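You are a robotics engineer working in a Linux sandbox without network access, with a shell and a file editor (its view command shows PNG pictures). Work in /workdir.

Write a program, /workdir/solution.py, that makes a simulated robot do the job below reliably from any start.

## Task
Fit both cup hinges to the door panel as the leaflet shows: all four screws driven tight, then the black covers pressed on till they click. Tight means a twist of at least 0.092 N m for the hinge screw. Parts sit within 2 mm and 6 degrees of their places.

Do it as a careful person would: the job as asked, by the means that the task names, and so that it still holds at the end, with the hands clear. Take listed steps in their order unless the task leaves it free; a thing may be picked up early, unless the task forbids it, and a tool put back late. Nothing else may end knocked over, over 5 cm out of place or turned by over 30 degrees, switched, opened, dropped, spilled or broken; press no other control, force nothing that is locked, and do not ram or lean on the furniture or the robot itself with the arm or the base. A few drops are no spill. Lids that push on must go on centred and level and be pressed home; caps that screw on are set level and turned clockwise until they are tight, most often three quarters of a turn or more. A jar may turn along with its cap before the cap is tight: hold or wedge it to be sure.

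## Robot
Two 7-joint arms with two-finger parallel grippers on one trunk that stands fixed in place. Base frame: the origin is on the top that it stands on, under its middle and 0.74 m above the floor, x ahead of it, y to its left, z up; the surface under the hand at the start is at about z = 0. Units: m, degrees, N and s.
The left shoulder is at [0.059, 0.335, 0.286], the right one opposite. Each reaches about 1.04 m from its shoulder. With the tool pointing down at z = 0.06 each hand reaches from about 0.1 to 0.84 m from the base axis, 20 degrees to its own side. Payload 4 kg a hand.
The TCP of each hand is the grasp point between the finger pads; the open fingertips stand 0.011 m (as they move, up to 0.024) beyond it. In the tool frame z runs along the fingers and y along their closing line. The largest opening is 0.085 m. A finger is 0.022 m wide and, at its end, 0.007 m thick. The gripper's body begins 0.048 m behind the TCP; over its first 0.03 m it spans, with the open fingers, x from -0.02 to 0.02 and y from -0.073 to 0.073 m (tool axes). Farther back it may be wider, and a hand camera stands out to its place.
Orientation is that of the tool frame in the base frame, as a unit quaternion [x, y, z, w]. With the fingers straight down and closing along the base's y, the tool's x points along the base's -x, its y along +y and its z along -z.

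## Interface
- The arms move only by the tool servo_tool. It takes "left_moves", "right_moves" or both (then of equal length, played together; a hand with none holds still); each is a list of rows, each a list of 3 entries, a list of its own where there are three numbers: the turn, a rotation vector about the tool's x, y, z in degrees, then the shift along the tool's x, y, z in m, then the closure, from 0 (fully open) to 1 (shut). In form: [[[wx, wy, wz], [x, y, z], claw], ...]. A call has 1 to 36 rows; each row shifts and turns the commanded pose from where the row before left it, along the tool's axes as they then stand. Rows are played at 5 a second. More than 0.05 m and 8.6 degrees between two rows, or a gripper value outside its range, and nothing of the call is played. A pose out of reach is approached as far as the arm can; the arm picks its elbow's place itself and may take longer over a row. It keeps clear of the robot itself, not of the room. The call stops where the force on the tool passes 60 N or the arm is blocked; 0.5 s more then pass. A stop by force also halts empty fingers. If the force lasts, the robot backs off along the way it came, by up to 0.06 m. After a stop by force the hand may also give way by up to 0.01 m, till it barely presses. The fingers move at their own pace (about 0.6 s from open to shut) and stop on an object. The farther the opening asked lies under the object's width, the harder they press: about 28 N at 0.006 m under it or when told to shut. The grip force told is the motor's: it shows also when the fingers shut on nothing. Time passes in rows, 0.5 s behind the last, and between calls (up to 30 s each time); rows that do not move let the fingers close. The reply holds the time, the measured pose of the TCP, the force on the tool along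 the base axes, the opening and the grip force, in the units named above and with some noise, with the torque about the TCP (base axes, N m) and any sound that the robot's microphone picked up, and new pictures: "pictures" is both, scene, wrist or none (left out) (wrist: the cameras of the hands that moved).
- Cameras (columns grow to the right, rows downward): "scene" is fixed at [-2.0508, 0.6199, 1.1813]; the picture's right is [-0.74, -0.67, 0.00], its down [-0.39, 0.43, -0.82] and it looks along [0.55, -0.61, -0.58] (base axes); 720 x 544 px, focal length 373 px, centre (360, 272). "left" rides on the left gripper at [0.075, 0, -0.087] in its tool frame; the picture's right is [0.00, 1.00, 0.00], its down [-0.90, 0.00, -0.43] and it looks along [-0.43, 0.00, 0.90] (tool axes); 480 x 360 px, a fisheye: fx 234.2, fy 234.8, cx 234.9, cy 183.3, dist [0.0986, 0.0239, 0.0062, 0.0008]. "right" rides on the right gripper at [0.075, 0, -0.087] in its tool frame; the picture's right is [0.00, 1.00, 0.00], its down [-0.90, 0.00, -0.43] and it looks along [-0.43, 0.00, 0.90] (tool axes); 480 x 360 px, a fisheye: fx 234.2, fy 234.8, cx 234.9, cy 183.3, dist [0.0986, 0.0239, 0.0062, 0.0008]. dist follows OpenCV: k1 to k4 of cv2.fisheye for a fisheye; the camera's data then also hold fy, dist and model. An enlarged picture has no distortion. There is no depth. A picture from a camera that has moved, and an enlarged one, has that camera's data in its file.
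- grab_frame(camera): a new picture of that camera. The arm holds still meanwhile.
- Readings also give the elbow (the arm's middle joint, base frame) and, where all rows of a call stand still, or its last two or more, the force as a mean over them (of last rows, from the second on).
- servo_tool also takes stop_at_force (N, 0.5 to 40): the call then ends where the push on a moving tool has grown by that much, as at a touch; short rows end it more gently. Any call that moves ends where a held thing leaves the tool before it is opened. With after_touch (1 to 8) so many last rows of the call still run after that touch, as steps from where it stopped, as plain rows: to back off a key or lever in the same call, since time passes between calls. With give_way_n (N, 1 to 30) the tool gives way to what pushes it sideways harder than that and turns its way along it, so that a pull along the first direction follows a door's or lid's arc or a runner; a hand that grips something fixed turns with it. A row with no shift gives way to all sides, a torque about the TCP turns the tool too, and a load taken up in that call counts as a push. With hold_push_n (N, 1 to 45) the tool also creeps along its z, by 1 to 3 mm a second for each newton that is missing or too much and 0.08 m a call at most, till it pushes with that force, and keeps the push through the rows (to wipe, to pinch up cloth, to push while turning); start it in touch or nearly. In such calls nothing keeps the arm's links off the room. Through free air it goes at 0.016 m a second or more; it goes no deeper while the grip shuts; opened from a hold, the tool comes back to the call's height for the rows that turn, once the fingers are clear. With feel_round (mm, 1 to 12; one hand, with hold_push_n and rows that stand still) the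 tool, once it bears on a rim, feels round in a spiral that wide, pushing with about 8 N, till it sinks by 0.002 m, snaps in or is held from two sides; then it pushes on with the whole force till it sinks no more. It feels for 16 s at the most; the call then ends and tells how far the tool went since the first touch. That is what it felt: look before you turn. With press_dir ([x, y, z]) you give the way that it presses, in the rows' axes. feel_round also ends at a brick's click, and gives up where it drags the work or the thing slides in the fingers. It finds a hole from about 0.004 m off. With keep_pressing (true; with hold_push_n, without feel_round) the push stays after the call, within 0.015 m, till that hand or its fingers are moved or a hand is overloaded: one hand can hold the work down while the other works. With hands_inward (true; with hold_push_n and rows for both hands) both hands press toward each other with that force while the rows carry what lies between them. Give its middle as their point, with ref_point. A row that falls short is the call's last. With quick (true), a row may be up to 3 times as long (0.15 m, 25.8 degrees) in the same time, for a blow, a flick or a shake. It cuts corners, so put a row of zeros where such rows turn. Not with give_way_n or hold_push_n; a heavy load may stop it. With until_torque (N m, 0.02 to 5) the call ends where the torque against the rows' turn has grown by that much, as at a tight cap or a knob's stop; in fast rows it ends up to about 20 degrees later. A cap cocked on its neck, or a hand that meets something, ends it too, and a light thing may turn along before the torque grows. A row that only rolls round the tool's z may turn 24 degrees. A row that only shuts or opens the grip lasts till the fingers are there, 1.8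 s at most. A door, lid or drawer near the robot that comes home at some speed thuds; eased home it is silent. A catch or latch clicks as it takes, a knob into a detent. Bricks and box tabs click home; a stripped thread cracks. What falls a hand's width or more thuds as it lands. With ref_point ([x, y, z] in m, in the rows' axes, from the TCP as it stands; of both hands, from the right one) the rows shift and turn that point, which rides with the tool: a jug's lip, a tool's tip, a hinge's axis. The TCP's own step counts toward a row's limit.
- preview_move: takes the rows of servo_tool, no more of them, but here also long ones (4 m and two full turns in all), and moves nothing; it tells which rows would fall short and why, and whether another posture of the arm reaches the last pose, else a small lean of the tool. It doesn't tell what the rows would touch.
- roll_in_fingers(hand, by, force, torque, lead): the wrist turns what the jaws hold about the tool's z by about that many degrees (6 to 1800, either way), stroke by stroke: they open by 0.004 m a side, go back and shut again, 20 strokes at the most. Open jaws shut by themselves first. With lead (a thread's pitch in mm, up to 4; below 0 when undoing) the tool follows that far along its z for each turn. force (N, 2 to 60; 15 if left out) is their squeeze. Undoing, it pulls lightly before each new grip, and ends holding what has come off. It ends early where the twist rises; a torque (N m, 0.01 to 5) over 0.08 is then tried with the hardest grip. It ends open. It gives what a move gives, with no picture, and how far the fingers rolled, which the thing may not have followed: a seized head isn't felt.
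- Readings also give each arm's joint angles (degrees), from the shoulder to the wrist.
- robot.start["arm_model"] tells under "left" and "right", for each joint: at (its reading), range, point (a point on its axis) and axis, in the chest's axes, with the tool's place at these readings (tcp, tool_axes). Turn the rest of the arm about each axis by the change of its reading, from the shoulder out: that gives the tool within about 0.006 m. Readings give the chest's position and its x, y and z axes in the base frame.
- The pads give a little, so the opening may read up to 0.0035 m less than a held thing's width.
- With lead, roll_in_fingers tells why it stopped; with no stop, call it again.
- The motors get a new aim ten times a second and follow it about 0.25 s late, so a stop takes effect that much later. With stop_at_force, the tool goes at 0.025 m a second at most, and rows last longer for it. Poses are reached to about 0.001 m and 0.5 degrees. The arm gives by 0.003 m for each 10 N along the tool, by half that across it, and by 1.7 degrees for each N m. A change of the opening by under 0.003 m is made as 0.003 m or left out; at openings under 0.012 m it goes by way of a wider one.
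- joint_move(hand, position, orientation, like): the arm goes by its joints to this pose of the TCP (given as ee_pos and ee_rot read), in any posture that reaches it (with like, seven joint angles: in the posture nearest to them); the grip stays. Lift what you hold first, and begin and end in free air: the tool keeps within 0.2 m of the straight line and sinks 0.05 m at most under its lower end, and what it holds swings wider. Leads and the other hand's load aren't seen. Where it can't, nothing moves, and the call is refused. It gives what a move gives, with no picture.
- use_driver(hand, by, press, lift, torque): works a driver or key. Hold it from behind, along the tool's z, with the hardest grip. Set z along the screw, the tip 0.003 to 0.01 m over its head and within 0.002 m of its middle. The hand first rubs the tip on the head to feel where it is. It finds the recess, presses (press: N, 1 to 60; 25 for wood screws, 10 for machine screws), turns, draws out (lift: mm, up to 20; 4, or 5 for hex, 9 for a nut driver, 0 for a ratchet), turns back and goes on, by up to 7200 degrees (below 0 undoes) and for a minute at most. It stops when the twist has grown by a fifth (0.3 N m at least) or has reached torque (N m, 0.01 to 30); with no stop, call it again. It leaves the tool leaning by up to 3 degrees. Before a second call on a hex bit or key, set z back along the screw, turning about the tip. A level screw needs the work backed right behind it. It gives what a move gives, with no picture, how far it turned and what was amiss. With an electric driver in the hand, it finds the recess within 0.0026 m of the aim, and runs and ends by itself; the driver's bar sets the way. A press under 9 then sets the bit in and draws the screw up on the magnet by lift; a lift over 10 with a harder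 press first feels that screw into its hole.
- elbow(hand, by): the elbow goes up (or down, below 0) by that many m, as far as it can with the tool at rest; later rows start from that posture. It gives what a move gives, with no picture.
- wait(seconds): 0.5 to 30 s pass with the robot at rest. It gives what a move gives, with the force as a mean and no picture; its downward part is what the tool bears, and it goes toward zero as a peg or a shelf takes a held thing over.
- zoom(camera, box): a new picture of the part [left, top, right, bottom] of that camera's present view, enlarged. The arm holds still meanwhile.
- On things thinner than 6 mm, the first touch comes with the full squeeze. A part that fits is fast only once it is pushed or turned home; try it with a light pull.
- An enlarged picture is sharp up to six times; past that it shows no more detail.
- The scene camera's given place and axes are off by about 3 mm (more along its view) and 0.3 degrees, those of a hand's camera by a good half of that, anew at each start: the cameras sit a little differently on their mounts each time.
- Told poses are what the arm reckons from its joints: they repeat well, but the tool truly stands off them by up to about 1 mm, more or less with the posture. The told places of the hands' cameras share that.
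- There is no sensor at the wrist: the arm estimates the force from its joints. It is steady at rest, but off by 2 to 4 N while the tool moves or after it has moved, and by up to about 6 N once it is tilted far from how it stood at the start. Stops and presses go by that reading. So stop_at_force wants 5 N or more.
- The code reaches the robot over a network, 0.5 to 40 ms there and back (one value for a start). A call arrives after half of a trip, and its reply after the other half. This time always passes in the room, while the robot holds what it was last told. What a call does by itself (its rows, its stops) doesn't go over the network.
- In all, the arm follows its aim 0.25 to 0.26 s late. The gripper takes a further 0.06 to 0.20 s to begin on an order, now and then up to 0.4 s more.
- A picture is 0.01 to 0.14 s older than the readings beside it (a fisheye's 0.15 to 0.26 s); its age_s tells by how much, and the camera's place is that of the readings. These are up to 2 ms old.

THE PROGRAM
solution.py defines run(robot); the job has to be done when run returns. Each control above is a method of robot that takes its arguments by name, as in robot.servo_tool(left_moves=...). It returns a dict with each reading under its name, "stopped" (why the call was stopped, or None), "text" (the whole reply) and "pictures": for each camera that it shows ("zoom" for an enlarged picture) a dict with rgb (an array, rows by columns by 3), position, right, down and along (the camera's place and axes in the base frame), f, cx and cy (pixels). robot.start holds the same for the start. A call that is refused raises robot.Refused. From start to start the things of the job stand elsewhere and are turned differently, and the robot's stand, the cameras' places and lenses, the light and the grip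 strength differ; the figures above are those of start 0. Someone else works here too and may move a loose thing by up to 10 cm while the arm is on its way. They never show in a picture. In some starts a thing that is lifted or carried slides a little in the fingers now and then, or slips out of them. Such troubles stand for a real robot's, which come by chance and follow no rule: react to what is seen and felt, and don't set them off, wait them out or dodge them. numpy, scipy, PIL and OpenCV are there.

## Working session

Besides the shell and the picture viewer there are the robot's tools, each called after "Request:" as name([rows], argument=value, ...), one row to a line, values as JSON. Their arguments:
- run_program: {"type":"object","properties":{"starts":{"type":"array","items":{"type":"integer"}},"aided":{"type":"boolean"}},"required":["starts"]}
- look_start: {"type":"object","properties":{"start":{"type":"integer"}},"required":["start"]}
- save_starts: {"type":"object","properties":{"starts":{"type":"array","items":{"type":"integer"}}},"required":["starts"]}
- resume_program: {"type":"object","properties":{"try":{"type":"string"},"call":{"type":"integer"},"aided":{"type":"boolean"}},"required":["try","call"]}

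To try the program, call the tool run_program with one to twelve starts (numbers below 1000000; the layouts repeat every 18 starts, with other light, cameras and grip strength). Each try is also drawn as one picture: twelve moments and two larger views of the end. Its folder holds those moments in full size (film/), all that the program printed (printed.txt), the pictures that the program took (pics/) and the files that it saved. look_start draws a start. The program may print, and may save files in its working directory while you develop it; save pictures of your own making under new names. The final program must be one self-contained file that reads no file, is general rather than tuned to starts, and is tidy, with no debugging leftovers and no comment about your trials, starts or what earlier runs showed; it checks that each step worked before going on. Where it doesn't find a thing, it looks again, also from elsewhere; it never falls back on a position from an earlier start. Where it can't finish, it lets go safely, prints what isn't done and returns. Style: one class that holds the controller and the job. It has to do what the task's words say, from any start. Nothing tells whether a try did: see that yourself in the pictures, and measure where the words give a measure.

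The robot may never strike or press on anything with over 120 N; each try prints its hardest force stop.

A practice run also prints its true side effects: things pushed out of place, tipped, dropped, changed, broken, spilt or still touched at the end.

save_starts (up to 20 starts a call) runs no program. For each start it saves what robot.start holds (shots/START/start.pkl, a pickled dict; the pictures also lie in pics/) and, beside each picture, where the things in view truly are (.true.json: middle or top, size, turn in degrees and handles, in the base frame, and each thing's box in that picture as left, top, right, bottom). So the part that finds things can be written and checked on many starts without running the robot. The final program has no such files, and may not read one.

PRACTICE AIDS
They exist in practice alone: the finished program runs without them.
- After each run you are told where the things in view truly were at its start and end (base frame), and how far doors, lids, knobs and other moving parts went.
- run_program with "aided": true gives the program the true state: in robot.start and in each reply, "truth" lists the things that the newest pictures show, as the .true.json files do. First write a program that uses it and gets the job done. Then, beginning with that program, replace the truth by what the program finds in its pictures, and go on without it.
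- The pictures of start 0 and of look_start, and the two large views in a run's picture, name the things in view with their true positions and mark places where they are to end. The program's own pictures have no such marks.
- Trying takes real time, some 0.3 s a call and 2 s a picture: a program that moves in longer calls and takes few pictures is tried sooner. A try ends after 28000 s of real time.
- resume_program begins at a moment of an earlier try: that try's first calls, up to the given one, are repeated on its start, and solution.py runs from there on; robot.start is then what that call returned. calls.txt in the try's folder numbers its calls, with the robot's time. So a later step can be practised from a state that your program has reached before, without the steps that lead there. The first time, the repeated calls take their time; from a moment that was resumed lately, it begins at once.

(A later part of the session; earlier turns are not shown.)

```bash
cd /workdir && sed -n 380,740p src/f_job.py
```

```text
            view = self.look_over(self.driver.frame[:3, 3])
            frame, orange = orange_handle(self.driver.frame, [view], (0.13, 0.13))
            self.driver.frame, self.block.frame = frame, frame @ inverse(DRIVER.rest)
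            raise Trouble('the driver is not where it was seen')
        self.driver.frame, self.block.frame = frame, frame @ inverse(DRIVER.rest)

    def seat_views(self, cup):
        centre = apply(self.panel.frame @ cup.seat, (FLANGE_X * MM / 2, 0, 0.013))
        return [self.closeup(centre, size) for size in (0.042, 0.09)]

    def locate_panel(self, cup, spared=None):
        """Corrects the panel's place from a close look at one cup. Gives the views."""
        views = self.seat_views(cup)
        parts = [thing for thing in self.fitted() if thing is not spared]
        model = joined([(PANEL, np.eye(4))] + [(thing.model, thing.seat) for thing in parts])
        model.middle = cup.seat[:3, 3]
        others = self.in_view() + ([(spared.model, spared.frame)] if spared else [])
        frame = self.panel.frame
        for blurs, freedom, shown in (((6, 3), 'xyZ', views[1:]), ((3, 1.5), 'xyZ', views)):
            frame, score = refine(model, frame, shown, freedom, others=others, blurs=blurs, share=0)
        if score < 0.22:
            self.find_panel([self.panel.frame[:2, 3] + shift for shift in ((0, 0), (0, 0.1), (0, -0.1))])
            raise Trouble('the panel is not where it was seen')
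        self.move_panel(frame)
        return views

    def locate_load(self):
        """Finds how the held thing sits in the fingers."""
        load, model, tool = self.load, self.load.thing.model, self.tool()
        focus = (0, 0, 0.06) if model is DRIVER else (0, 0, model.level) if model is not SCREW else model.middle
        view = self.closeup(apply(tool @ load.hold, focus), 0.75 * model.size)
        pads = self.in_view()[:1]
        frame, score = refine(model, tool @ load.hold, [view], 'xy', tool, pads, (6, 3, 1.5), share=0)
        load.hold = inverse(tool) @ frame

    # ------------------------------------------------------------ taking and setting down

    def lose_load(self):
        thing, self.load = self.load.thing, None
        self.things.remove(thing)
        self.missed_at.append(self.tool()[:3, 3])
        raise Trouble(f'the {thing.model.name} slipped out of the fingers')

    def arrivals(self, hand, grasp_, hold, goals, boxes):
        """The options to bring a part, so held, to goals. A goal has the part's frame, a cost,
        and the shifts from there along which the tool comes in."""
        ways = np.array([[shifted(goal.frame @ inverse(hold), shift) for shift in goal.way] for goal in goals])
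        spheres = np.vstack([hand_spheres(grasp_.width), hand_spheres(min(grasp_.width + 7 * MM, 0.085))])
        costs = strain(self.arms[hand], ways, spheres, boxes)
        return [(goal, way[0], cost + goal.cost) for goal, way, cost in zip(goals, ways, costs) if cost < np.inf]

    def transfers(self, thing, frame, goals, final):
        """The options to take a thing from a frame and bring it to one of the goals."""
        model, boxes, options = thing.model, self.obstacles(thing), []
        all_boxes = boxes + boxes_of([Item(model=model, frame=frame)])
        for grasp_, hand in product(model.grasps, HANDS):
            if final and not grasp_.final:
                continue
            tool, spread = frame @ grasp_.approach, hand_spheres(grasp_.opening)
            way = np.array([shifted(tool, UP * model.hover * part) for part in (1, 0.5, 0)])
            cost = strain(self.arms[hand], way[None], np.vstack([spread, hand_spheres(grasp_.width)]), boxes)[0]
            if cost < np.inf:
                laden = np.vstack([hand_spheres(grasp_.width), load_spheres(model, grasp_.hold)])
                options += [Item(hand=hand, thing=thing, grasp=grasp_, goal=goal, cost=grasp_.cost + cost + more,
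                                 stops=[(way[0], spread, all_boxes), (entry, laden, boxes)])
                            for goal, entry, more in self.arrivals(hand, grasp_, grasp_.hold, goals(grasp_.hold), boxes)]
        return options

    def rests(self, model, cost=lambda frame: 0.0):
        """Goals that set a part down on a free place of the panel."""
        goals, boxes = [], self.obstacles(self.panel, self.stand)
        for x, y in product((-0.055, -0.01), (-0.09, 0, 0.09)):
            point = apply(self.panel.frame, (x, y, PANEL_TOP))
            if gaps(np.array([[*point, 0.04]]), boxes, 0)[0] > 0:
                frames = [placed(point, yaw) @ model.rest for yaw in range(0, 360, 30)]
                goals += [Item(frame=frame, cost=cost(frame), way=[UP * 0.03, UP * 0.002]) for frame in frames]
        return [goal for goal in goals if goal.cost < np.inf]

    def pick(self, model):
        """The loose part to take next; looks for one if none is known."""
        if self.missed_at:
            spots, self.missed_at = self.missed_at[-1:], []
            self.search([spot[:2] for spot in spots])
        if not self.loose(model):
            self.search(self.survey_spots())
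        if not self.loose(model):
            raise Trouble(f'no loose {model.name} was found')
        thing = max(self.loose(model), key=lambda part: part.score * (1 + 0.2 * self.setbacks * self.dice.random()))
        if model is SCREW and not thing.examined:
            self.grip(0.04)
            self.look_at(apply(thing.frame, model.middle), (0.145, 0.18, 0.23), 20, range(0, 360, 30))
            self.locate(thing, 0.014)
        return thing

    def fetch(self, model, goals):
        """Takes up a part so that it can be brought to one of the goals. Where it lies badly for
        that, it is first set down on the panel in a better way."""
        for _ in range(3):
            if self.load:
                return
            thing = self.driver if model is DRIVER else self.pick(model)
            option = self.choose([option for option in self.transfers(thing, thing.frame, goals, True)
                                  if option.cost < 5 + self.setbacks])
            if option:
                return self.take(option)
            if model is not DRIVER:
                rests = self.rests(model, lambda frame: min(
                    (option.cost for option in self.transfers(thing, frame, goals, True)), default=np.inf))
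                option = rests and self.choose(self.transfers(thing, thing.frame, lambda hold: rests, False))
            if not option:
                break
            self.take(option)
            self.set_down([option.goal])
        raise Trouble(f'no way to take the {model.name} was found')

    def take(self, option):
        thing, grasp_, model = option.thing, option.grasp, option.thing.model
        self.use(option.hand)
        self.grip(grasp_.opening)
        self.travel(option.stops[0][0])
        expected = thing.frame
        if model is DRIVER:
            self.locate_driver()
        else:
            self.locate(thing, 0.015)
        if max(np.divide(difference(expected, thing.frame), (0.012, 15))) > 1:
            raise Trouble(f'the {model.name} lies otherwise than it seemed')
        target = thing.frame @ grasp_.approach
        self.settle(shifted(target, UP * (0.012 if model is SCREW else model.hover * 0.7)), grasp_.spot, MM)
        touched = self.lower(self.tool()[2, 3] - target[2, 3] - 2 * MM, 8, 3 * MM)
        if touched and self.tool()[2, 3] > target[2, 3] + 3 * MM:
            raise Trouble(f'the fingers met something on their way down to the {model.name}')
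        self.settle(target, grasp_.spot, (0.4 if model is SCREW else 1) * MM)
        miss = (apply(inverse(self.tool()) @ target, grasp_.spot) - grasp_.spot) * [1, 0, 1]
        self.grip(0)
        if abs(self.reading('opening') - grasp_.width) > 2.5 * MM:
            self.grip(grasp_.opening)
            raise Trouble(f'the fingers did not close on the {model.name} as they should')
        self.load = Item(thing=thing, grasp=grasp_, hold=shifted(grasp_.hold, miss))
        self.rise(model.hover, 0.008)

    def bring(self, goals):
        """Carries the load to where the way in to the best of the goals begins. Gives that goal."""
        load, boxes, spheres = self.load, self.obstacles(), self.spheres(self.hand)
        option = self.choose([Item(hand=self.hand, goal=goal, cost=cost, stops=[(entry, spheres, boxes)])
                              for goal, entry, cost in self.arrivals(self.hand, load.grasp, load.hold, goals, boxes)])
        if option is None:
            raise Trouble(f'no way to bring the {load.thing.model.name} was found')
        self.travel(option.stops[0][0])
        return option.goal

    def hover(self, frame, height, point=np.zeros(3), tolerance=0.3 * MM):
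        """Holds the load at a height over a frame, with its given point precisely in place."""
        self.settle(shifted(frame @ inverse(self.load.hold), UP * height), apply(self.load.hold, point), tolerance)

    def height_over(self, frame, point=np.zeros(3)):
        return (apply(self.tool() @ self.load.hold, point) - apply(frame, point))[2]

    def release(self, spare):
        load, self.load = self.load, None
        load.thing.frame = self.tool() @ load.hold
        self.grip(load.grasp.width + spare)
        return load.thing

    def set_down(self, goals):
        goal = self.bring(goals)
        self.hover(goal.frame, 4 * MM, tolerance=MM)
        self.lower(4 * MM if self.load.thing.model is SCREW else 8 * MM)
        thing = self.release(0.012)
        thing.frame, thing.examined = goal.frame, False
        self.rise(thing.model.hover)

    # ------------------------------------------------------------ the steps of the job

    def fit_hinge(self, cup):
        def goals(hold):
            frame = self.panel.frame @ cup.seat
            aside = (frame @ inverse(hold))[:3, 1] * (0.06 if abs(hold[1, 1]) > 0.7 else 0.045)
            return [Item(frame=frame, cost=0, way=[side * aside + UP * 0.028, UP * 0.028, UP * 0]) for side in (-1, 1)]

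        self.fetch(HINGE, goals)
        self.bring(goals(self.load.hold))
        self.locate_load()
        self.locate_panel(cup)
        seat, depth = self.panel.frame @ cup.seat, PANEL_TOP - CUP_FLOOR
        self.slide(shifted(seat @ inverse(self.load.hold), UP * 0.024))
        for shift in [np.zeros(2), *circle(1.6 * MM, corners=6)]:
            self.hover(shifted(seat, [*shift, 0]), depth + 2.5 * MM)
            self.lower(depth + 7 * MM, 8)
            if self.height_over(seat) < 2.5 * MM:
                break
            self.rise(depth + 3 * MM - self.height_over(seat))
        else:
            raise Trouble('the hinge did not go into its cup')
        hinge = self.release(0.02)
        self.rise(HINGE.hover)
        hinge.frame = seat
        views = self.locate_panel(cup, hinge)
        frame, score = match(HINGE, self.panel.frame @ cup.seat, views[0], 5 * MM, range(-12, 13, 4), self.in_view())
        hinge.frame, found = frame, inverse(self.panel.frame @ cup.seat) @ frame
        if score < HINGE.sure or max(np.divide(difference(np.eye(4), found), (1.5 * MM, 2))) > 1:
            raise Trouble('the hinge does not sit true in its cup')
        cup.hinge, hinge.seat = hinge, turned(cup.seat, heading(found[:3, 0]))

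    def stand_screw(self, hole):
        standing = hole.seat @ placed(UP * (SCREW_LENGTH - 1.5 * MM))
        tip = -UP * SCREW_LENGTH

        def goals(hold):
            frames = [(turned(self.panel.frame @ standing, yaw), yaw) for yaw in range(-150, 181, 30)]
            return [Item(frame=frame, cost=(yaw / 120) ** 2, yaw=yaw,
                         way=[side * frame[:3, 1] * 0.03 + UP * 0.025, UP * 0.02, UP * 0])
                    for frame, yaw in frames for side in (-1, 1)]

        self.fetch(SCREW, goals)
        goal = self.bring(goals(self.load.hold))
        self.locate_load()
        self.locate_panel(hole.cup)
        seat = turned(self.panel.frame @ standing, goal.yaw)
        self.slide(shifted(seat @ inverse(self.load.hold), UP * 0.018))
        for shift in [np.zeros(2), *circle(1.6 * MM, corners=6)]:
            self.hover(shifted(seat, [*shift, 0]), 5 * MM, tip)
            self.lower(9 * MM, 5, 0.7 * MM)
            if self.height_over(seat, tip) < 1.2 * MM:
                break
            self.rise(4 * MM)
        else:
            raise Trouble('the screw did not go into its hole')
        screw = self.release(7 * MM)
        self.rise(0.02, 0.005)
        self.grip(0.05)
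        view = self.closeup(seat[:3, 3], 0.02)
        frame, score = match(SCREW, seat, view, 4 * MM, (0,), self.in_view())
        screw.frame, screw.seat, hole.screw = seat, standing, screw

    def drive_screw(self, hole):
        def goals(hold):
            frames = [turned(self.panel.frame @ hole.seat @ placed(UP * 0.015), yaw) for yaw in range(0, 360, 30)]
            return [Item(frame=frame, cost=0.5 * (1 + (frame @ inverse(hold))[0, 0]),
                         way=[UP * 0.02 - (frame @ inverse(hold))[:3, 0] * 0.018, UP * 0.012, -UP * 0.012])
                    for frame in frames]

        self.fetch(DRIVER, goals)
        goal = self.bring(goals(self.load.hold))
        self.locate_load()
        before = self.panel.frame
        self.locate_panel(hole.cup)
        head = self.panel.frame @ inverse(before) @ goal.frame
        self.hover(head, 7 * MM, tolerance=0.4 * MM)
        reply = self.call('use_driver', hand=self.hand, by=7200, press=12, lift=5, torque=0.13)
        sunk = -self.height_over(head)
        self.withdraw()
        if 'click' not in str(reply.get('heard')) or sunk < 8 * MM:
            raise Trouble('the screw was not driven home')
        hole.tight, hole.screw.seat = True, hole.seat @ placed(UP * 3.7 * MM)

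    def withdraw(self):
        """Eases the bit out of the screw, so that it doesn't lift the panel."""
        for _ in range(5):
            self.rise(2 * MM, MM)
        self.rise(0.02, 0.005)

    def return_driver(self):
        def goal_for(hold):
            frame = self.block.frame @ DRIVER.rest
            return Item(frame=frame, cost=0, way=[UP * 0.09 - (frame @ inverse(hold))[:3, 0] * 0.025, UP * 0.08, UP * 0])

        self.bring([goal_for(self.load.hold)])
        self.locate_load()
        view = self.closeup(apply(self.block.frame, UP * BLOCK.level), BLOCK.size)
        frame, score = match(BLOCK, self.block.frame, view, 0.02, BLOCK.turns, self.in_view())
        if score > BLOCK.sure:
            self.block.frame = frame
        home = self.block.frame @ DRIVER.rest
        self.hover(home, 0.07, tolerance=0.5 * MM)
        self.lower(0.062, 8, 3 * MM)
        if self.height_over(home) < 0.012:
            self.lower(0.015, 6)
        if self.height_over(home) > 6 * MM:
            self.rise(0.08 - self.height_over(home))
            raise Trouble('the driver did not go into its block')
        self.release(0.03)
        self.rise(0.06)

    def fit_cover(self, cup):
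        def seat():
            return self.panel.frame @ cup.hinge.seat @ placed((FLANGE_X * MM, 0, PANEL_TOP - CUP_FLOOR))

        def goals(hold):
            back = -seat()[:3, 0] * 0.012
            return [Item(frame=turned(seat(), yaw), yaw=yaw, way=[back + UP * 0.07, back + UP * 0.011, UP * 0.011, UP * 0],
                         cost=0.5 * (1 + (turned(seat(), yaw) @ inverse(hold))[0, 0])) for yaw in (0, 180)]

        self.fetch(COVER, goals)
        goal = self.bring(goals(self.load.hold))
        self.locate_load()
        self.locate_panel(cup)
        frame = turned(seat(), goal.yaw)
        self.slide(shifted(frame @ inverse(self.load.hold), goal.way[1]), 0.012)
        self.hover(frame, 0.009)
        self.lower(0.011)
        snapped = 'snap' in str(self.state.get('heard'))
        while not snapped and self.reading('force')[2] < 32 and self.height_over(frame) > -4 * MM:
            self.rise(-1.5 * MM)
            snapped = 'snap' in str(self.state.get('heard'))
        cover = self.release(0.019)
        self.rise(0.07)
        if not snapped:
            raise Trouble('the cover did not click')
        cover.seat, cup.cover = inverse(self.panel.frame) @ frame, cover

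    def wake(self):
        """Lifts both hands clear, parks them, and calibrates their cameras."""
        for self.hand in HANDS:
            x, y, z = self.tool()[:3, 3]
            self.rise(max(0.33 - z, 0), 0.03)
            self.slide(shifted(self.tool(), (min(0.45 - x, 0), 0, 0)), 0.03)
        for self.hand in HANDS[::-1]:
            self.parked = False
            self.park()
            self.calibrate()

    def steps_left(self):
        """What remains to do, in its order, as (description, method, arguments)."""
        steps = [] if self.driver else [('find the panel and the parts', self.survey, ())]
        steps += [(f'fit {cup.name}', self.fit_hinge, (cup,)) for cup in self.cups if not cup.hinge]
        standing = [(f'set {hole.name}', self.stand_screw, (hole,)) for hole in self.holes if not hole.screw]
        driving = [(f'tighten {hole.name}', self.drive_screw, (hole,)) for hole in self.holes if not hole.tight]
        if self.load and self.load.thing is self.driver and (standing or not driving):
            steps.append(('put the driver back', self.return_driver, ()))
        return steps + standing + driving + [(f'press the cover on {cup.name}', self.fit_cover, (cup,))
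                                             for cup in self.cups if not cup.cover]

    def regroup(self):
        """Gets clear after a setback."""
        if self.tool()[2, 3] < 0.3:
            self.rise(0.04)

    def run(self):
        self.wake()
        while self.steps_left() and self.setbacks < 8:
            description, step, arguments = self.steps_left()[0]
            try:
                step(*arguments)
                self.setbacks = 0
            except Trouble as trouble:
                print(f'Trying to {description}: {trouble}.')
                self.setbacks += 1
                self.regroup()
        self.park()
        for description, _, _ in self.steps_left():
            print(f'Not done: {description}.')


def run(robot):
    HingeFitter(robot).run()
```

```bash
cd /workdir && cat dev/log.py lib.py fake.py build.sh; cat dev/x1.py
```

```text
# ======== development harness (not part of the final program)
import pickle, time, functools, traceback, os
_LOG = open('log.txt', 'w'); _T0 = time.time(); _J = [None]; _N = [0, 0]; _TRUTH = {}
def _w(*a):
    t = _J[0].state.get('time', 0) if _J[0] else 0
    _LOG.write('%6.1f c%-4d ' % (t, _N[0]) + ' '.join(str(x) for x in a) + '\n'); _LOG.flush()
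def _d(f): return '(%.1f %.1f %.1f|%.1f %.1f %.1f)' % (*(f[:3, 3] * 1000), *Rotation.from_matrix(f[:3, :3]).as_euler('ZYX', degrees=True))
def _p(f): return '(%.1f %.1f %.1f|%.0f %.0f)' % (*(f[:3, 3] * 1000), *tool_pose(f)[3:])
def _name(m): return next((k for k, v in globals().items() if v is m and k.isupper()), 'joined')
_FITS = []; _VIEWS = []; _CTX = []
def _wrap(name):
    f = getattr(HingeFitter, name)
    @functools.wraps(f)
    def g(self, *a, **k):
        _J[0] = self; _CTX.append(name); t = time.time()
        if name not in ('choose', 'lower', 'hover', 'travel'): _w('>' * len(_CTX), name, self.hand[0], *[getattr(x, 'name', '') for x in a if isinstance(x, Item)])
        try: r = f(self, *a, **k)
        except Trouble as e:
            if not hasattr(e, 'said'): e.said = 1; _w('!! TROUBLE in', name, ':', e)
            raise
        finally: _CTX.pop()
        if name == 'choose': _w('   choose', len(a[0]), 'finite', sum(o.cost < np.inf for o in a[0]), '->', r and (r.hand, round(r.cost, 2), [_p(s[0]) for s in r.stops]), '%.1fs' % (time.time() - t))
        if name == 'travel': _w('   at', self.hand[0], _p(self.tool()), 'J', self.reading('joint angles').round().astype(int).tolist())
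        if name in ('lower', 'hover'): _w('  ', name, r, _p(self.tool()), 'F', self.reading('force').tolist(), 'load', self.load and _d(self.tool() @ self.load.hold))
        if name in ('take', 'locate_load'): _w('   hold', _d(self.load.hold), 'open', self.reading('opening'))
        if name == 'calibrate': _w('   offset', (self.offset[self.hand] * 1000).round(2))
        if name == 'find_parts':
            for th in self.things[3:]: _w('    thing', _name(th.model), _d(th.frame), round(float(th.score), 2))
        return r
    setattr(HingeFitter, name, g)
for _n in [n for n in '''calibrate park travel choose lower hover look_at find_panel find_furnishings find_parts survey search locate locate_driver locate_panel locate_load
 fetch take bring set_down fit_hinge stand_screw drive_screw withdraw return_driver fit_cover regroup release check_screw'''.split() if hasattr(HingeFitter, n)]: _wrap(_n)
_call0 = HingeFitter.call
def _call(self, name, **k):
    _J[0] = self; r = _call0(self, name, **k); _N[0] += 1
    for t in r.get('truth', []) or []: _TRUTH[(t['name'], tuple(t['centre']))] = t
    if name in ('zoom', 'grab_frame'):
        pic = r['pictures']['zoom' if name == 'zoom' else k['camera']]
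        _N[1] += 1; tr = [t for t in r.get('truth', []) or []]
        rec = dict(n=_N[1], call=_N[0], ctx=list(_CTX), hand=self.hand, tool=self.tool(), opening=float(self.reading('opening')), offset=self.offset[self.hand].copy(), truth=tr,
                   pic={**pic, 'rgb': cv2.imencode('.jpg', np.ascontiguousarray(np.asarray(pic['rgb'], np.uint8)[..., ::-1]), [cv2.IMWRITE_JPEG_QUALITY, 97, cv2.IMWRITE_JPEG_SAMPLING_FACTOR, cv2.IMWRITE_JPEG_SAMPLING_FACTOR_444])[1]},
                   hold=self.load and self.load.hold.copy(), load=self.load and _name(self.load.thing.model), things=[(_name(t.model), t.frame.copy(), None if t.seat is None else t.seat.copy()) for t in self.things])
        with open('views.pk', 'ab') as f: pickle.dump(rec, f)
        if _CTX and _CTX[-1] not in ('survey', 'search', 'calibrate', 'find_panel'):
            _w('   view', _N[1], [(t['name'].split()[-1], *[round(c * 1000) for c in t['centre']], t.get('yaw'), t.get('tilt')) for t in tr if any(s in t['name'] for s in ('hinge screw', 'cup hinge', 'cover', 'laminated', 'tool block')) or t['name'] == 'electric cross screwdriver'] if tr else '')
    elif r.get('stopped') or r.get('heard') or name != 'servo_tool' or (_CTX and _CTX[-1] in ('withdraw', 'fit_cover')):
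        _w('   *', name, 'stop:', (r.get('stopped') or '')[:90], 'heard:', r.get('heard'), 'turned', r.get('turned'), _p(self.tool()), 'F', self.reading('force').tolist(), 'T', self.reading('wrist_torque').tolist(), 'open', self.reading('opening'))
        if name == 'use_driver': _w('   text', r['text'][:100].replace('\n', ' '), {a: b for a, b in r.items() if not a.startswith(('left', 'right', 'chest', 'text', 'pictures', 'truth'))})
    return r
HingeFitter.call = _call
_DEPTH = [0]
def _wrapf(name):
    f = globals()[name]
    def g(*a, **k):
        _DEPTH[0] += 1
        try: r = f(*a, **k)
        finally: _DEPTH[0] -= 1
        if not _DEPTH[0] and _CTX and _CTX[-1] not in ('find_parts',) and r[0] is not None:
            m = _name(a[0]) if isinstance(a[0], Item) else 'ORANGE'
            _w('   fit', name, m, _d(r[0]), '%.2f' % r[1], 'from', _d(a[1]) if isinstance(a[1], np.ndarray) and a[1].shape == (4, 4) else '')
            with open('fits.pk', 'ab') as o: pickle.dump(dict(n=_N[1], ctx=list(_CTX), model=m, frame=r[0], score=r[1], guess=a[1] if isinstance(a[1], np.ndarray) else None), o)
        return r
    globals()[name] = g
for _n in ('refine', 'match', 'sweep', 'orange_handle'): _wrapf(_n)
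_run0 = run
def run(robot):
    try: _run0(robot)
    except Exception: _w(traceback.format_exc()); print(traceback.format_exc()[-600:])
    _w('END real', round(time.time() - _T0), 'cpu', round(time.process_time()))
    print('sim', _J[0].state.get('time'), 'real', round(time.time() - _T0), 'calls', _N)
import glob,pickle,time,json,os,sys
for f in sorted(glob.glob('/workdir/src/[a-m]_*.py')): exec(compile(open(f).read(),f,'exec'))
from mont import montage
np.set_printoptions(precision=4,suppress=True,linewidth=170)
def old(run,n): return as_view(pickle.load(open(glob.glob(f'runs/{run}*/v{n:03d}_*.pkl')[0],'rb'))['pic'])
def draw(view,items,scale=2,others=(),text=''):
    im=cv2.resize(view.rgb[...,::-1],None,fx=scale,fy=scale,interpolation=cv2.INTER_CUBIC)
    for k,(m,f) in enumerate(items):
        p,_,_=outline(m,f,view,others)
        for u in (project(view,apply(f,p))+0.5)*scale-0.5:
            if abs(u).max()<5000: cv2.circle(im,(int(u[0]*16),int(u[1]*16)),12,(0,255,0),-1,cv2.LINE_AA,4)
    cv2.putText(im,text,(3,14),0,0.5,(0,255,255),1)
    return im
def desc(f): return (f[:3,3]*1000).round(2).tolist(), Rotation.from_matrix(f[:3,:3]).as_euler('ZYX',degrees=True).round(1).tolist()
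def rec(run): return pickle.load(open(glob.glob(f'runs/{run}*/views.pkl')[0],'rb'))
def ground(v,z,px=(240,240)):
    d=v.frame[:3,:3]@np.array([*((np.array(px)-v.centre)/v.focus),1]); return v.frame[:3,3]+d*(z-v.frame[2,3])/d[2]
def truth(V,name):
    return list({tuple(t['centre']):t for v in V for t in v['truth'] if t['name'].startswith(name)}.values())
def loadpk(path):
    out=[]
    with open(path,'rb') as f:
        while True:
            try: out.append(pickle.load(f))
            except EOFError: return out
def rundir(run): return sorted(glob.glob(f'/workdir/runs/{run}*'))[0]
def views(run):
    R={r['n']:r for r in loadpk(rundir(run)+'/views.pk')}
    return R
def V_(r): return as_view({**r['pic'],'rgb':cv2.imdecode(r['pic']['rgb'],1)[...,::-1]},r['offset'])
# kinematic stand-in for the robot with perfect sight: exercises the planner only
import sys,pickle,time,glob,types
exec(compile(open('/workdir/solution.py').read().split('# ======== development')[0],'solution.py','exec'))
np.set_printoptions(precision=3,suppress=True,linewidth=170)
class Fake:
    class Refused(Exception): pass
    def __init__(s,start):
        s.start=start; s.state={k:v for k,v in start.items() if k not in('pictures',)}; s.arms={h:arm_model(start,h) for h in HANDS}
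        s.q={h:np.radians(start[h+'_joint angles']) for h in HANDS}; s.width=0; s.t=0
    def reply(s,stopped=None):
        for h in HANDS:
            f=forward(s.arms[h],s.q[h][None])[0][0]; s.state[h+'_ee_pos']=f[:3,3].tolist(); s.state[h+'_ee_rot']=Rotation.from_matrix(f[:3,:3]).as_quat().tolist(); s.state[h+'_joint angles']=np.degrees(s.q[h]).tolist()
        return dict(s.state,stopped=stopped,time=s.t,heard='click snap')
    def servo_tool(s,left_moves=None,right_moves=None,**k):
        h='left' if left_moves else 'right'; rows=left_moves or right_moves; a=s.arms[h]
        f=forward(a,s.q[h][None])[0][0]; F=[]
        for w,t,c in rows:
            assert np.linalg.norm(w)<=8.6 and np.linalg.norm(t)<=.05,(w,t)
            d=placed(t); d[:3,:3]=Rotation.from_rotvec(w,degrees=True).as_matrix(); f=f@d; F.append(f)
        q,_,m=follow(a,s.q[h][None],np.array(F+[f])[None]); s.q[h]=q[0,-1]; s.t+=len(rows)/5+.5
        sl=np.degrees(np.minimum(q-a.limits[:,0],a.limits[:,1]-q)).min()
        if sl<1: print('   LIMIT',h,np.degrees(s.q[h]).round())
        s.state[h+'_opening']=max(.085*(1-c),s.width if c==1 else 0); return s.reply()
    def solve(s,h,f,q):
        s.q[h]=follow(s.arms[h],np.radians(q)[None],np.array([f]*8)[None])[0][0,-1]; return s.reply()
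    def joint_move(s,hand,position,orientation,like):
        print('   joint_move',hand,np.degrees(s.q[hand]).round(),np.round(s.state[hand+'_ee_pos'],2)); f=placed(position); f[:3,:3]=Rotation.from_quat(orientation).as_matrix(); return s.solve(hand,f,np.array(like,float))
    def elbow(s,hand,by):
        a=s.arms[hand]; q=s.q[hand]; f=forward(a,q[None])[0][0]
        for _ in range(150):
            _,J,pl=forward(a,q[None]); n=np.linalg.svd(J[0])[2][-1]*.03
            c=max((q+n,q-n),key=lambda x:forward(a,x[None])[2][0,3,2])
            c=follow(a,c[None],f[None,None])[0][0,-1]
            if forward(a,c[None])[2][0,3,2]<=pl[0,3,2] or np.minimum(c-a.limits[:,0],a.limits[:,1]-c).min()<.05: break
            q=c
        if V: print('   elbow',np.degrees(s.q[hand]).round(),np.degrees(q).round())
        s.q[hand]=q; return s.reply()
def world(n):
    import lay
    T=lay.things(n)
    if n<9: T+=[t for v in pickle.load(open(f'runs/016_start{36+n}/views.pkl','rb')) for t in v['truth']]
    if glob.glob(f'truth/{n}.pkl'): T=pickle.load(open(f'truth/{n}.pkl','rb'))
    return list({(t['name'],tuple(np.round(t['centre'][:2],2))):t for t in T}.values())
class Blind(HingeFitter):
    def calibrate(s): pass
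    def overview(s): print('   look',s.hand[0],tool_pose(s.tool()).round(2)) if V else 0
    def tiles(s,p): return []
    def T(s,name): return [t for t in s.truth if t['name'].startswith(name)]
    def find_panel(s,spots):
        s.look_over(spots[0]); t=s.T('lamin')[0]; s.panel=s.panel or s.add(PANEL,placed((*t['centre'][:2],0),t['yaw']+90)); return []
    def find_furnishings(s,views):
        w=np.array([*s.T('plywood')[0]['centre'][:2],0]); L=s.T('door hinges'); L=np.array([*L[0]['centre'][:2],0]) if L else w+(.15,.435,0)
        s.add(LEAFLET,placed(L-(.0965,0,0),0,36.2)); s.add(RACK,placed(w-(.087,0,0))); s.add(SCREW_BLOCK,placed(w+(-.277,.435,0)))
        s.block=s.add(BLOCK,placed(w+(-.042,.653,0))); s.driver=s.add(DRIVER,s.block.frame@DRIVER.rest)
        s.wall.frame=placed((L[0]+.0935,0,0)); s.unseen.frame=placed((0,w[1]-.1,0))
    def find_parts(s,tiles):
        for t in s.T('cup hinge')[:2]: s.add(HINGE,placed((*t['centre'][:2],0),t['yaw']+90))
        for t in s.T('hinge cover')[:2]: s.add(COVER,placed((*t['centre'][:2],0),t['yaw']+90))
        for t in s.T('hinge screw')[:4]: s.add(SCREW,placed((*t['centre'][:2],0.01*(t['centre'][2]>.01)),t['yaw']+180)@LYING)
        while len(s.loose(SCREW))<4: s.add(SCREW,placed((.2,s.panel.frame[1,3]-.2-.03*len(s.loose(SCREW)),0))@LYING)
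    def locate(s,thing,reach): thing.examined=True
    def locate_driver(s): pass
    def locate_load(s): pass
    def locate_panel(s,cup,spared=None): return [None]
    def closeup(s,*a): pass
    def take(s,o):
        s.robot.width=o.grasp.width
        print('  take',o.thing.model.name,(o.thing.frame[:2,3]*1000).round(),o.hand[0],'pose',tool_pose(o.stops[0][0])[3:].round(),'->',tool_pose(o.stops[1][0])[3:].round(),'cost %.1f'%o.cost,'RELAY' if len(o.goal.way)==2 else '','%.0fs'%(time.process_time()-T0)) if V or o.cost>4 else s.line.append(o.thing.model.name[0]+o.hand[0]+'*'*(len(o.goal.way)==2))
        super().take(o)
    def lower(s,depth,force=6,step=MM):
        if s.load and force!=0:
            m=s.load.thing.model; z=(s.tool()@s.load.hold)[2,3]; depth=min(depth,z-{HINGE:.0065,SCREW:.0224,DRIVER:.006,COVER:.018}[m])
        return super().lower(depth,force,step)
    def call(s,name,**k):
        if name=='use_driver': s.rise(-.019); return s.state
        return super().call(name,**k)
refine=lambda m,f,*a,**k:(f,1.0)
match=lambda m,f,*a,**k:(f,1.0)
V=len(sys.argv)==2
for n in map(int,sys.argv[1:]):
    T0=time.process_time(); r=Fake(pickle.load(open(f'shots/{n}/start.pkl','rb'))); j=Blind(r); j.truth=world(n); j.line=[]
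    print('layout',n); j.run(); print('  ',' '.join(j.line),'sim %.0f cpu %.0f'%(r.t,time.process_time()-T0))
#!/bin/bash
cd /workdir && cat src/[a-z]_*.py "$@" > solution.py && python -c "import ast;ast.parse(open('solution.py').read())" && wc -l solution.py

def run(robot):
    j = HingeFitter(robot); j.wake(); j.things.remove(j.unseen)
    j.add(LEAFLET, placed((.46,.133,0),0,36.2)); j.add(RACK, placed((.335,-.32,0))); j.add(DRIVER, placed((.38,.333,.006))); j.add(HINGE,placed((.303,-.138,0))); j.add(HINGE,placed((.408,-.087,0)))
    j.grip(0.02)
    for pose in ([.25,.0,.12,0,50],[.13,.15,.12,40,30],[.2,.08,.25,20,20]):
        try:
            j.travel(tool_frames(pose)); j.overview(); j.closeup(np.array([.02,0,.07]),.09)
        except Trouble as e: print(pose,e)
    def pv(h,poses):
        now=j.tool(h); rows=[]
        for p in poses:
            f=tool_frames(p); d=inverse(now)@f; now=f
            rows.append([Rotation.from_matrix(d[:3,:3]).as_rotvec(degrees=True).tolist(),d[:3,3].tolist(),j.claw[h]])
        r=robot.preview_move(**{h+'_moves':rows}); return r
    j.travel(tool_frames([.16,.0,.25,90,0]))
    r=pv('left',[[.03,0,.25,90,0]]); print({k:v for k,v in r.items() if k!='pictures'})
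    out=open('pv.txt','w')
    for yaw in (90,180):
      for z in (.2,.025):
        for y in (.10,.07,.04,0,-.04,-.07,-.1):
            o=''
            for x in (.13,.11,.09,.07,.05,.03):
                r=pv('left',[[.16,y,.25,yaw,0],[x,y,.25,yaw,0],[x,y,z,yaw,0]]); t=r.get('left hand would fall short')
                o+=' ok' if not t else ' NO'; out.write(f'{yaw} {x} {y} {z} {t}\n')
            print(yaw,z,y,o)
```

```bash
cd /workdir && ./build.sh dev/log.py && (timeout 560 python fake.py 1 2 3 4 5 6 7 8 > /tmp/fake1.txt 2>&1 &) ; sleep 1
```

```text
1519 solution.py
```

Request:
run_program(starts=[36,37,38,39], aided=true)

```text
start 36: the program ran to its end; ended at 384 s after 310 calls; force stops 0; side effects: none; picture: runs/018_start36/film.png
truly, at the start (base frame, m): laminated door panel middle [0.305, 0.115, 0.009], turned -90.0 degrees; cup hinge middle [0.303, -0.138, 0.038], turned 154.0 degrees; cup hinge middle [0.408, -0.087, 0.038], turned -86.0 degrees; hinge screw middle [0.193, -0.195, 0.004], turned 51.0 degrees; hinge cover middle [0.49, -0.203, 0.005], turned 146.0 degrees; door hinges leaflet middle [0.556, 0.133, 0.133], turned -92.0 degrees; plywood drawer bottom middle [0.422, -0.32, 0.084], turned -90.0 degrees; long divider middle [0.389, -0.32, 0.032], turned -90.0 degrees; long divider middle [0.353, -0.32, 0.032], turned -90.0 degrees; short divider middle [0.317, -0.32, 0.032], turned -90.0 degrees; divider rack middle [0.335, -0.32, 0.013], turned -90.0 degrees; electric cross screwdriver middle [0.38, 0.332, 0.159], turned 0.0 degrees; short divider middle [0.281, -0.32, 0.032], turned -90.0 degrees; way bar (green end pushed in: it drives in; red: o middle [0.38, 0.327, 0.108], slid to 0.005 (shut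 -0.005, open 0.005); short divider middle [0.245, -0.32, 0.032], turned -90.0 degrees; electric cross screwdriver shaft middle [0.38, 0.333, 0.055], turned to -0.0 degrees (shut 0.0, open 360.0)
truly, at the end (base frame, m): laminated door panel middle [0.305, 0.115, 0.009], turned -90.0 degrees; cup hinge middle [0.349, -0.01, 0.035], turned -144.0 degrees; cup hinge middle [0.384, 0.03, 0.044], turned -90.0 degrees; hinge cover middle [0.098, -0.13, 0.005], turned 176.0 degrees; hinge cover middle [0.49, -0.203, 0.005], turned 146.0 degrees; oak drawer front middle [0.189, -0.565, 0.031], turned -90.0 degrees; left drawer side middle [0.331, -0.73, 0.031], turned -92.0 degrees; electric cross screwdriver middle [0.38, 0.332, 0.159], turned 0.0 degrees; cross screwdriver middle [0.3, 0.413, 0.015], turned 0.0 degrees; way bar (green end pushed in: it drives in; red: o middle [0.38, 0.327, 0.108], slid to 0.005 (shut -0.005, open 0.005); dovetailed drawer leaflet middle [0.589, -0.64, 0.133], turned -90.0 degrees; electric cross screwdriver shaft middle [0.38, 0.333, 0.055], turned to -0.0 degrees (shut 0.0, open 360.0); plywood drawer bottom middle [0.422, -0.32, 0.084], turned -90.0 degrees; short divider middle [0.281, -0.32, 0.032], turned -90.0 degrees; short divider middle [0.245, -0.32, 0.032], turned -90.0 degrees; tool block middle [0.38, 0.333, 0.035], turned 0.0 degrees
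truly, parts that move: way bar (green end pushed in: it drives in; red: o slides from -5 (shut) to 5 (open) mm: 5 at the start, 5 to 5 on the way, 5 at the end; electric cross screwdriver shaft turns from 0 (shut) to 360 (open) degrees: -0 at the start, -0 to -0 on the way, -0 at the end
Trying to fit the left hinge: no loose hinge was found.
Trying to fit the left hinge: the hinge slipped out of the fingers.
Trying to fit the left hinge: no loose hinge was found.
Trying to fit the left hinge: no loose hinge was found.
Trying to fit the left hinge: no loose hinge was found.
Trying to fit the left hinge: no loose hinge was found.
Trying to fit the left hinge: no loose hinge was found.
Trying to fit the left hinge: no loose hinge was found.
Not done: fit the left hinge.
Not done: set the right screw of the right hinge.
Not done: set the left screw of the right hinge.
Not done: set the right screw of the left hinge.
Not done: set the left screw of the left hinge.
Not done: tighten the right screw of the right hinge.
Not done: tighten the left screw of the right hinge.
Not done: tighten the right screw of the left hinge.
Not done: tighten the left screw of the left hinge.
Not done: press the cover on the right hinge.
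Not done: press the cover on the left hinge.
sim 384.4 real 482 calls [310, 199]

start 37: the program ran to its end; ended at 653 s after 634 calls; force stops 0; side effects: hg screw is still touched; picture: runs/018_start37/film.png
truly, at the start (base frame, m): laminated door panel middle [0.401, 0.049, 0.009], turned -91.0 degrees; cup hinge middle [0.108, 0.019, 0.038], turned -170.0 degrees; cup hinge middle [0.194, -0.11, 0.038], turned -120.0 degrees; hinge screw middle [0.171, 0.201, 0.004], turned -62.0 degrees; hinge screw middle [0.289, -0.13, 0.003], turned 123.0 degrees; hinge screw middle [0.268, 0.178, 0.003], turned -166.0 degrees; hinge screw middle [0.248, -0.134, 0.003], turned -145.0 degrees; hinge cover middle [0.375, -0.2, 0.005], turned 109.0 degrees; hinge cover middle [0.425, -0.199, 0.005], turned 88.0 degrees; plywood drawer bottom middle [0.472, -0.37, 0.084], turned -90.0 degrees; electric cross screwdriver middle [0.43, 0.282, 0.159], turned 0.0 degrees; long divider middle [0.439, -0.37, 0.032], turned -90.0 degrees; long divider middle [0.403, -0.37, 0.032], turned -90.0 degrees; way bar (green end pushed in: it drives in; red: o middle [0.43, 0.277, 0.108], slid to 0.005 (shut -0.005, open 0.005); short divider middle [0.367, -0.37, 0.032], turned -90.0 degrees; door hinges leaflet middle [0.616, 0.047, 0.133], turned -90.0 degrees
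truly, at the end (base frame, m): laminated door panel middle [0.401, 0.049, 0.009], turned -91.0 degrees; cup hinge middle [0.481, 0.133, 0.044], turned -90.0 degrees; cup hinge middle [0.478, -0.038, 0.044], turned -100.0 degrees; hinge screw middle [0.289, -0.13, 0.003], turned 123.0 degrees; hinge screw middle [0.266, 0.627, 0.321], turned 25.0 degrees; hinge screw middle [0.395, -0.038, 0.021], turned -48.0 degrees; hinge cover middle [0.375, -0.2, 0.005], turned 109.0 degrees; hinge cover middle [0.425, -0.199, 0.005], turned 88.0 degrees; oak drawer front middle [0.239, -0.615, 0.031], turned -90.0 degrees; left drawer side middle [0.381, -0.78, 0.031], turned -92.0 degrees; short divider middle [0.295, -0.37, 0.032], turned -90.0 degrees; short divider middle [0.331, -0.37, 0.032], turned -90.0 degrees; short divider middle [0.367, -0.37, 0.032], turned -90.0 degrees; electric cross screwdriver middle [0.43, 0.282, 0.159], turned 0.0 degrees; plywood drawer bottom middle [0.472, -0.37, 0.084], turned -90.0 degrees; long divider middle [0.403, -0.37, 0.032], turned -90.0 degrees
truly, parts that move: way bar (green end pushed in: it drives in; red: o slides from -5 (shut) to 5 (open) mm: 5 at the start, 5 to 5 on the way, 5 at the end
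Trying to set the right screw of the right hinge: a screw is not where it was seen.
Trying to set the right screw of the right hinge: the screw did not go into its hole.
Trying to set the right screw of the right hinge: the screw did not go into its hole.
Trying to set the right screw of the right hinge: the screw did not go into its hole.
Trying to set the right screw of the right hinge: the screw did not go into its hole.
Trying to set the right screw of the right hinge: the screw did not go into its hole.
Trying to set the right screw of the right hinge: the screw did not go into its hole.
Trying to set the right screw of the right hinge: the screw did not go into its hole.
Not done: set the right screw of the right hinge.
Not done: set the left screw of the right hinge.
Not done: set the right screw of the left hinge.
Not done: set the left screw of the left hinge.
Not done: tighten the right screw of the right hinge.
Not done: tighten the left screw of the right hinge.
Not done: tighten the right screw of the left hinge.
Not done: tighten the left screw of the left hinge.
Not done: press the cover on the right hinge.
Not done: press the cover on the left hinge.
sim 653.2 real 618 calls [634, 71]

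start 38: the program ran to its end; ended at 152 s after 124 calls; force stops 0; side effects: none; picture: runs/018_start38/film.png
truly, at the start (base frame, m): laminated door panel middle [0.349, 0.068, 0.009], turned -89.0 degrees; cup hinge middle [0.419, -0.21, 0.038], turned -72.0 degrees; cup hinge middle [0.49, -0.057, 0.038], turned -88.0 degrees; hinge screw middle [0.122, -0.051, 0.003], turned 157.0 degrees; hinge screw middle [0.1, -0.017, 0.003], turned -173.0 degrees; hinge screw middle [0.143, -0.182, 0.003], turned -69.0 degrees; hinge screw middle [0.168, -0.076, 0.003], turned 155.0 degrees; hinge cover middle [0.273, -0.167, 0.005], turned 10.0 degrees; hinge cover middle [0.124, 0.087, 0.005], turned -120.0 degrees; electric cross screwdriver middle [0.43, 0.282, 0.159], turned 0.0 degrees; way bar (green end pushed in: it drives in; red: o middle [0.43, 0.277, 0.108], slid to 0.005 (shut -0.005, open 0.005); electric cross screwdriver shaft middle [0.43, 0.283, 0.055], turned to -0.0 degrees (shut 0.0, open 360.0); tool block middle [0.43, 0.283, 0.035], turned 0.0 degrees; plywood drawer bottom middle [0.472, -0.37, 0.084], turned -90.0 degrees; door hinges leaflet middle [0.629, 0.065, 0.133], turned -90.0 degrees; long divider middle [0.439, -0.37, 0.032], turned -90.0 degrees
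truly, at the end (base frame, m): laminated door panel middle [0.349, 0.068, 0.009], turned -89.0 degrees; cup hinge middle [0.436, 0.092, 0.056], turned -85.0 degrees; cup hinge middle [0.429, -0.017, 0.044], turned -90.0 degrees; hinge screw middle [0.143, -0.182, 0.003], turned -69.0 degrees; hinge cover middle [0.273, -0.167, 0.005], turned 10.0 degrees; hinge cover middle [0.124, 0.087, 0.005], turned -120.0 degrees; electric cross screwdriver middle [0.43, 0.282, 0.159], turned 0.0 degrees; door hinges leaflet middle [0.629, 0.065, 0.133], turned -90.0 degrees; tool block middle [0.43, 0.283, 0.035], turned 0.0 degrees; screw block middle [0.195, 0.065, 0.008], turned -90.0 degrees; cross screwdriver middle [0.35, 0.363, 0.015], turned 0.0 degrees; oak drawer front middle [0.239, -0.615, 0.031], turned -90.0 degrees; left drawer side middle [0.381, -0.78, 0.031], turned -92.0 degrees; short divider middle [0.295, -0.37, 0.032], turned -90.0 degrees; short divider middle [0.331, -0.37, 0.032], turned -90.0 degrees; short divider middle [0.367, -0.37, 0.032], turned -90.0 degrees
truly, parts that move: way bar (green end pushed in: it drives in; red: o slides from -5 (shut) to 5 (open) mm: 5 at the start, 5 to 5 on the way, 5 at the end; electric cross screwdriver shaft turns from 0 (shut) to 360 (open) degrees: -0 at the start, -0 to -0 on the way, -0 at the end
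Trying to fit the left hinge: the hinge slipped out of the fingers.
  self.rise(0.04)
    ~~~~~~~~~^^^^^^
  File "solution.py", line 818, in rise
    self.slide(shifted(self.tool(), UP * height), step)
    ~~~~~~~~~~^^^^^^^^^^^^^^^^^^^^^^^^^^^^^^^^^^^^^^^^^
  File "solution.py", line 815, in slide
    return self.play(between(self.tool(), frame, step), **options)
           ~~~~~~~~~^^^^^^^^^^^^^^^^^^^^^^^^^^^^^^^^^^^^^^^^^^^^^^
  File "solution.py", line 809, in play
    raise Trouble(f'a move was stopped: {stopped}')
<run_path>.Trouble: a move was stopped: stopped in row 3 (left hand): the held thing left the tool; the commanded pose is now the measured one

sim 152.1 real 183 calls [124, 34]

start 39: the program ran to its end; ended at 833 s after 621 calls; force stops 0; side effects: none; picture: runs/018_start39/film.png
truly, at the start (base frame, m): laminated door panel middle [0.391, 0.069, 0.009], turned -99.0 degrees; cup hinge middle [0.209, -0.101, 0.038], turned 69.0 degrees; cup hinge middle [0.531, -0.186, 0.038], turned -11.0 degrees; hinge screw middle [0.253, -0.166, 0.003], turned 67.0 degrees; hinge screw middle [0.14, 0.162, 0.003], turned 138.0 degrees; hinge screw middle [0.131, 0.045, 0.004], turned -82.0 degrees; hinge screw middle [0.295, 0.269, 0.004], turned 50.0 degrees; hinge cover middle [0.082, 0.077, 0.005], turned -77.0 degrees; hinge cover middle [0.201, -0.223, 0.005], turned -124.0 degrees; electric cross screwdriver middle [0.43, 0.282, 0.159], turned 0.0 degrees; plywood drawer bottom middle [0.472, -0.37, 0.084], turned -90.0 degrees; way bar (green end pushed in: it drives in; red: o middle [0.43, 0.277, 0.108], slid to 0.005 (shut -0.005, open 0.005); long divider middle [0.439, -0.37, 0.032], turned -90.0 degrees; long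 divider middle [0.403, -0.37, 0.032], turned -90.0 degrees; electric cross screwdriver shaft middle [0.43, 0.283, 0.055], turned to -0.0 degrees (shut 0.0, open 360.0); short divider middle [0.367, -0.37, 0.032], turned -90.0 degrees
truly, at the end (base frame, m): laminated door panel middle [0.391, 0.067, 0.009], turned -99.0 degrees; cup hinge middle [0.482, 0.139, 0.044], turned -98.0 degrees; cup hinge middle [0.457, -0.029, 0.045], turned -100.0 degrees; hinge screw middle [0.14, 0.162, 0.003], turned 138.0 degrees; hinge screw middle [0.296, 0.269, 0.003], turned -1.0 degrees; hinge cover middle [0.082, 0.077, 0.005], turned -77.0 degrees; hinge cover middle [0.201, -0.223, 0.005], turned -124.0 degrees; oak drawer front middle [0.239, -0.615, 0.031], turned -90.0 degrees; left drawer side middle [0.381, -0.78, 0.031], turned -92.0 degrees; short divider middle [0.295, -0.37, 0.032], turned -90.0 degrees; short divider middle [0.331, -0.37, 0.032], turned -90.0 degrees; short divider middle [0.367, -0.37, 0.032], turned -90.0 degrees; electric cross screwdriver middle [0.43, 0.282, 0.159], turned 0.0 degrees; plywood drawer bottom middle [0.472, -0.37, 0.084], turned -90.0 degrees; cross screwdriver middle [0.331, 0.362, 0.015], turned -3.0 degrees; long divider middle [0.403, -0.37, 0.032], turned -90.0 degrees
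truly, parts that move: way bar (green end pushed in: it drives in; red: o slides from -5 (shut) to 5 (open) mm: 5 at the start, 5 to 5 on the way, 5 at the end; electric cross screwdriver shaft turns from 0 (shut) to 360 (open) degrees: -0 at the start, -0 to -0 on the way, -0 at the end
Trying to fit the left hinge: the hinge did not go into its cup.
Trying to fit the left hinge: the panel is not where it was seen.
Trying to fit the left hinge: the hinge did not go into its cup.
Trying to fit the left hinge: the hinge did not go into its cup.
Trying to fit the left hinge: the hinge did not go into its cup.
Trying to set the right screw of the right hinge: a screw is not where it was seen.
Trying to set the right screw of the right hinge: a screw is not where it was seen.
Trying to set the right screw of the right hinge: a screw is not where it was seen.
Trying to set the right screw of the right hinge: a screw is not where it was seen.
Trying to set the right screw of the right hinge: a screw is not where it was seen.
Trying to set the left screw of the right hinge: a screw is not where it was seen.
Trying to set the left screw of the right hinge: a screw is not where it was seen.
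Trying to set the left screw of the right hinge: a screw is not where it was seen.
Trying to set the left screw of the right hinge: a screw is not where it was seen.
Trying to set the left screw of the right hinge: no way to take the screw was found.
Trying to set the left screw of the right hinge: no way to take the screw was found.
Trying to set the left screw of the right hinge: no way to take the screw was found.
Trying to set the left screw of the right hinge: no way to take the screw was found.
Not done: set the left screw of the right hinge.
Not done: set the right screw of the left hinge.
Not done: set the left screw of the left hinge.
Not done: tighten the right screw of the right hinge.
Not done: tighten the left screw of the right hinge.
Not done: tighten the right screw of the left hinge.
Not done: tighten the left screw of the left hinge.
Not done: press the cover on the right hinge.
Not done: press the cover on the left hinge.
sim 833.5 real 707 calls [621, 122]
```

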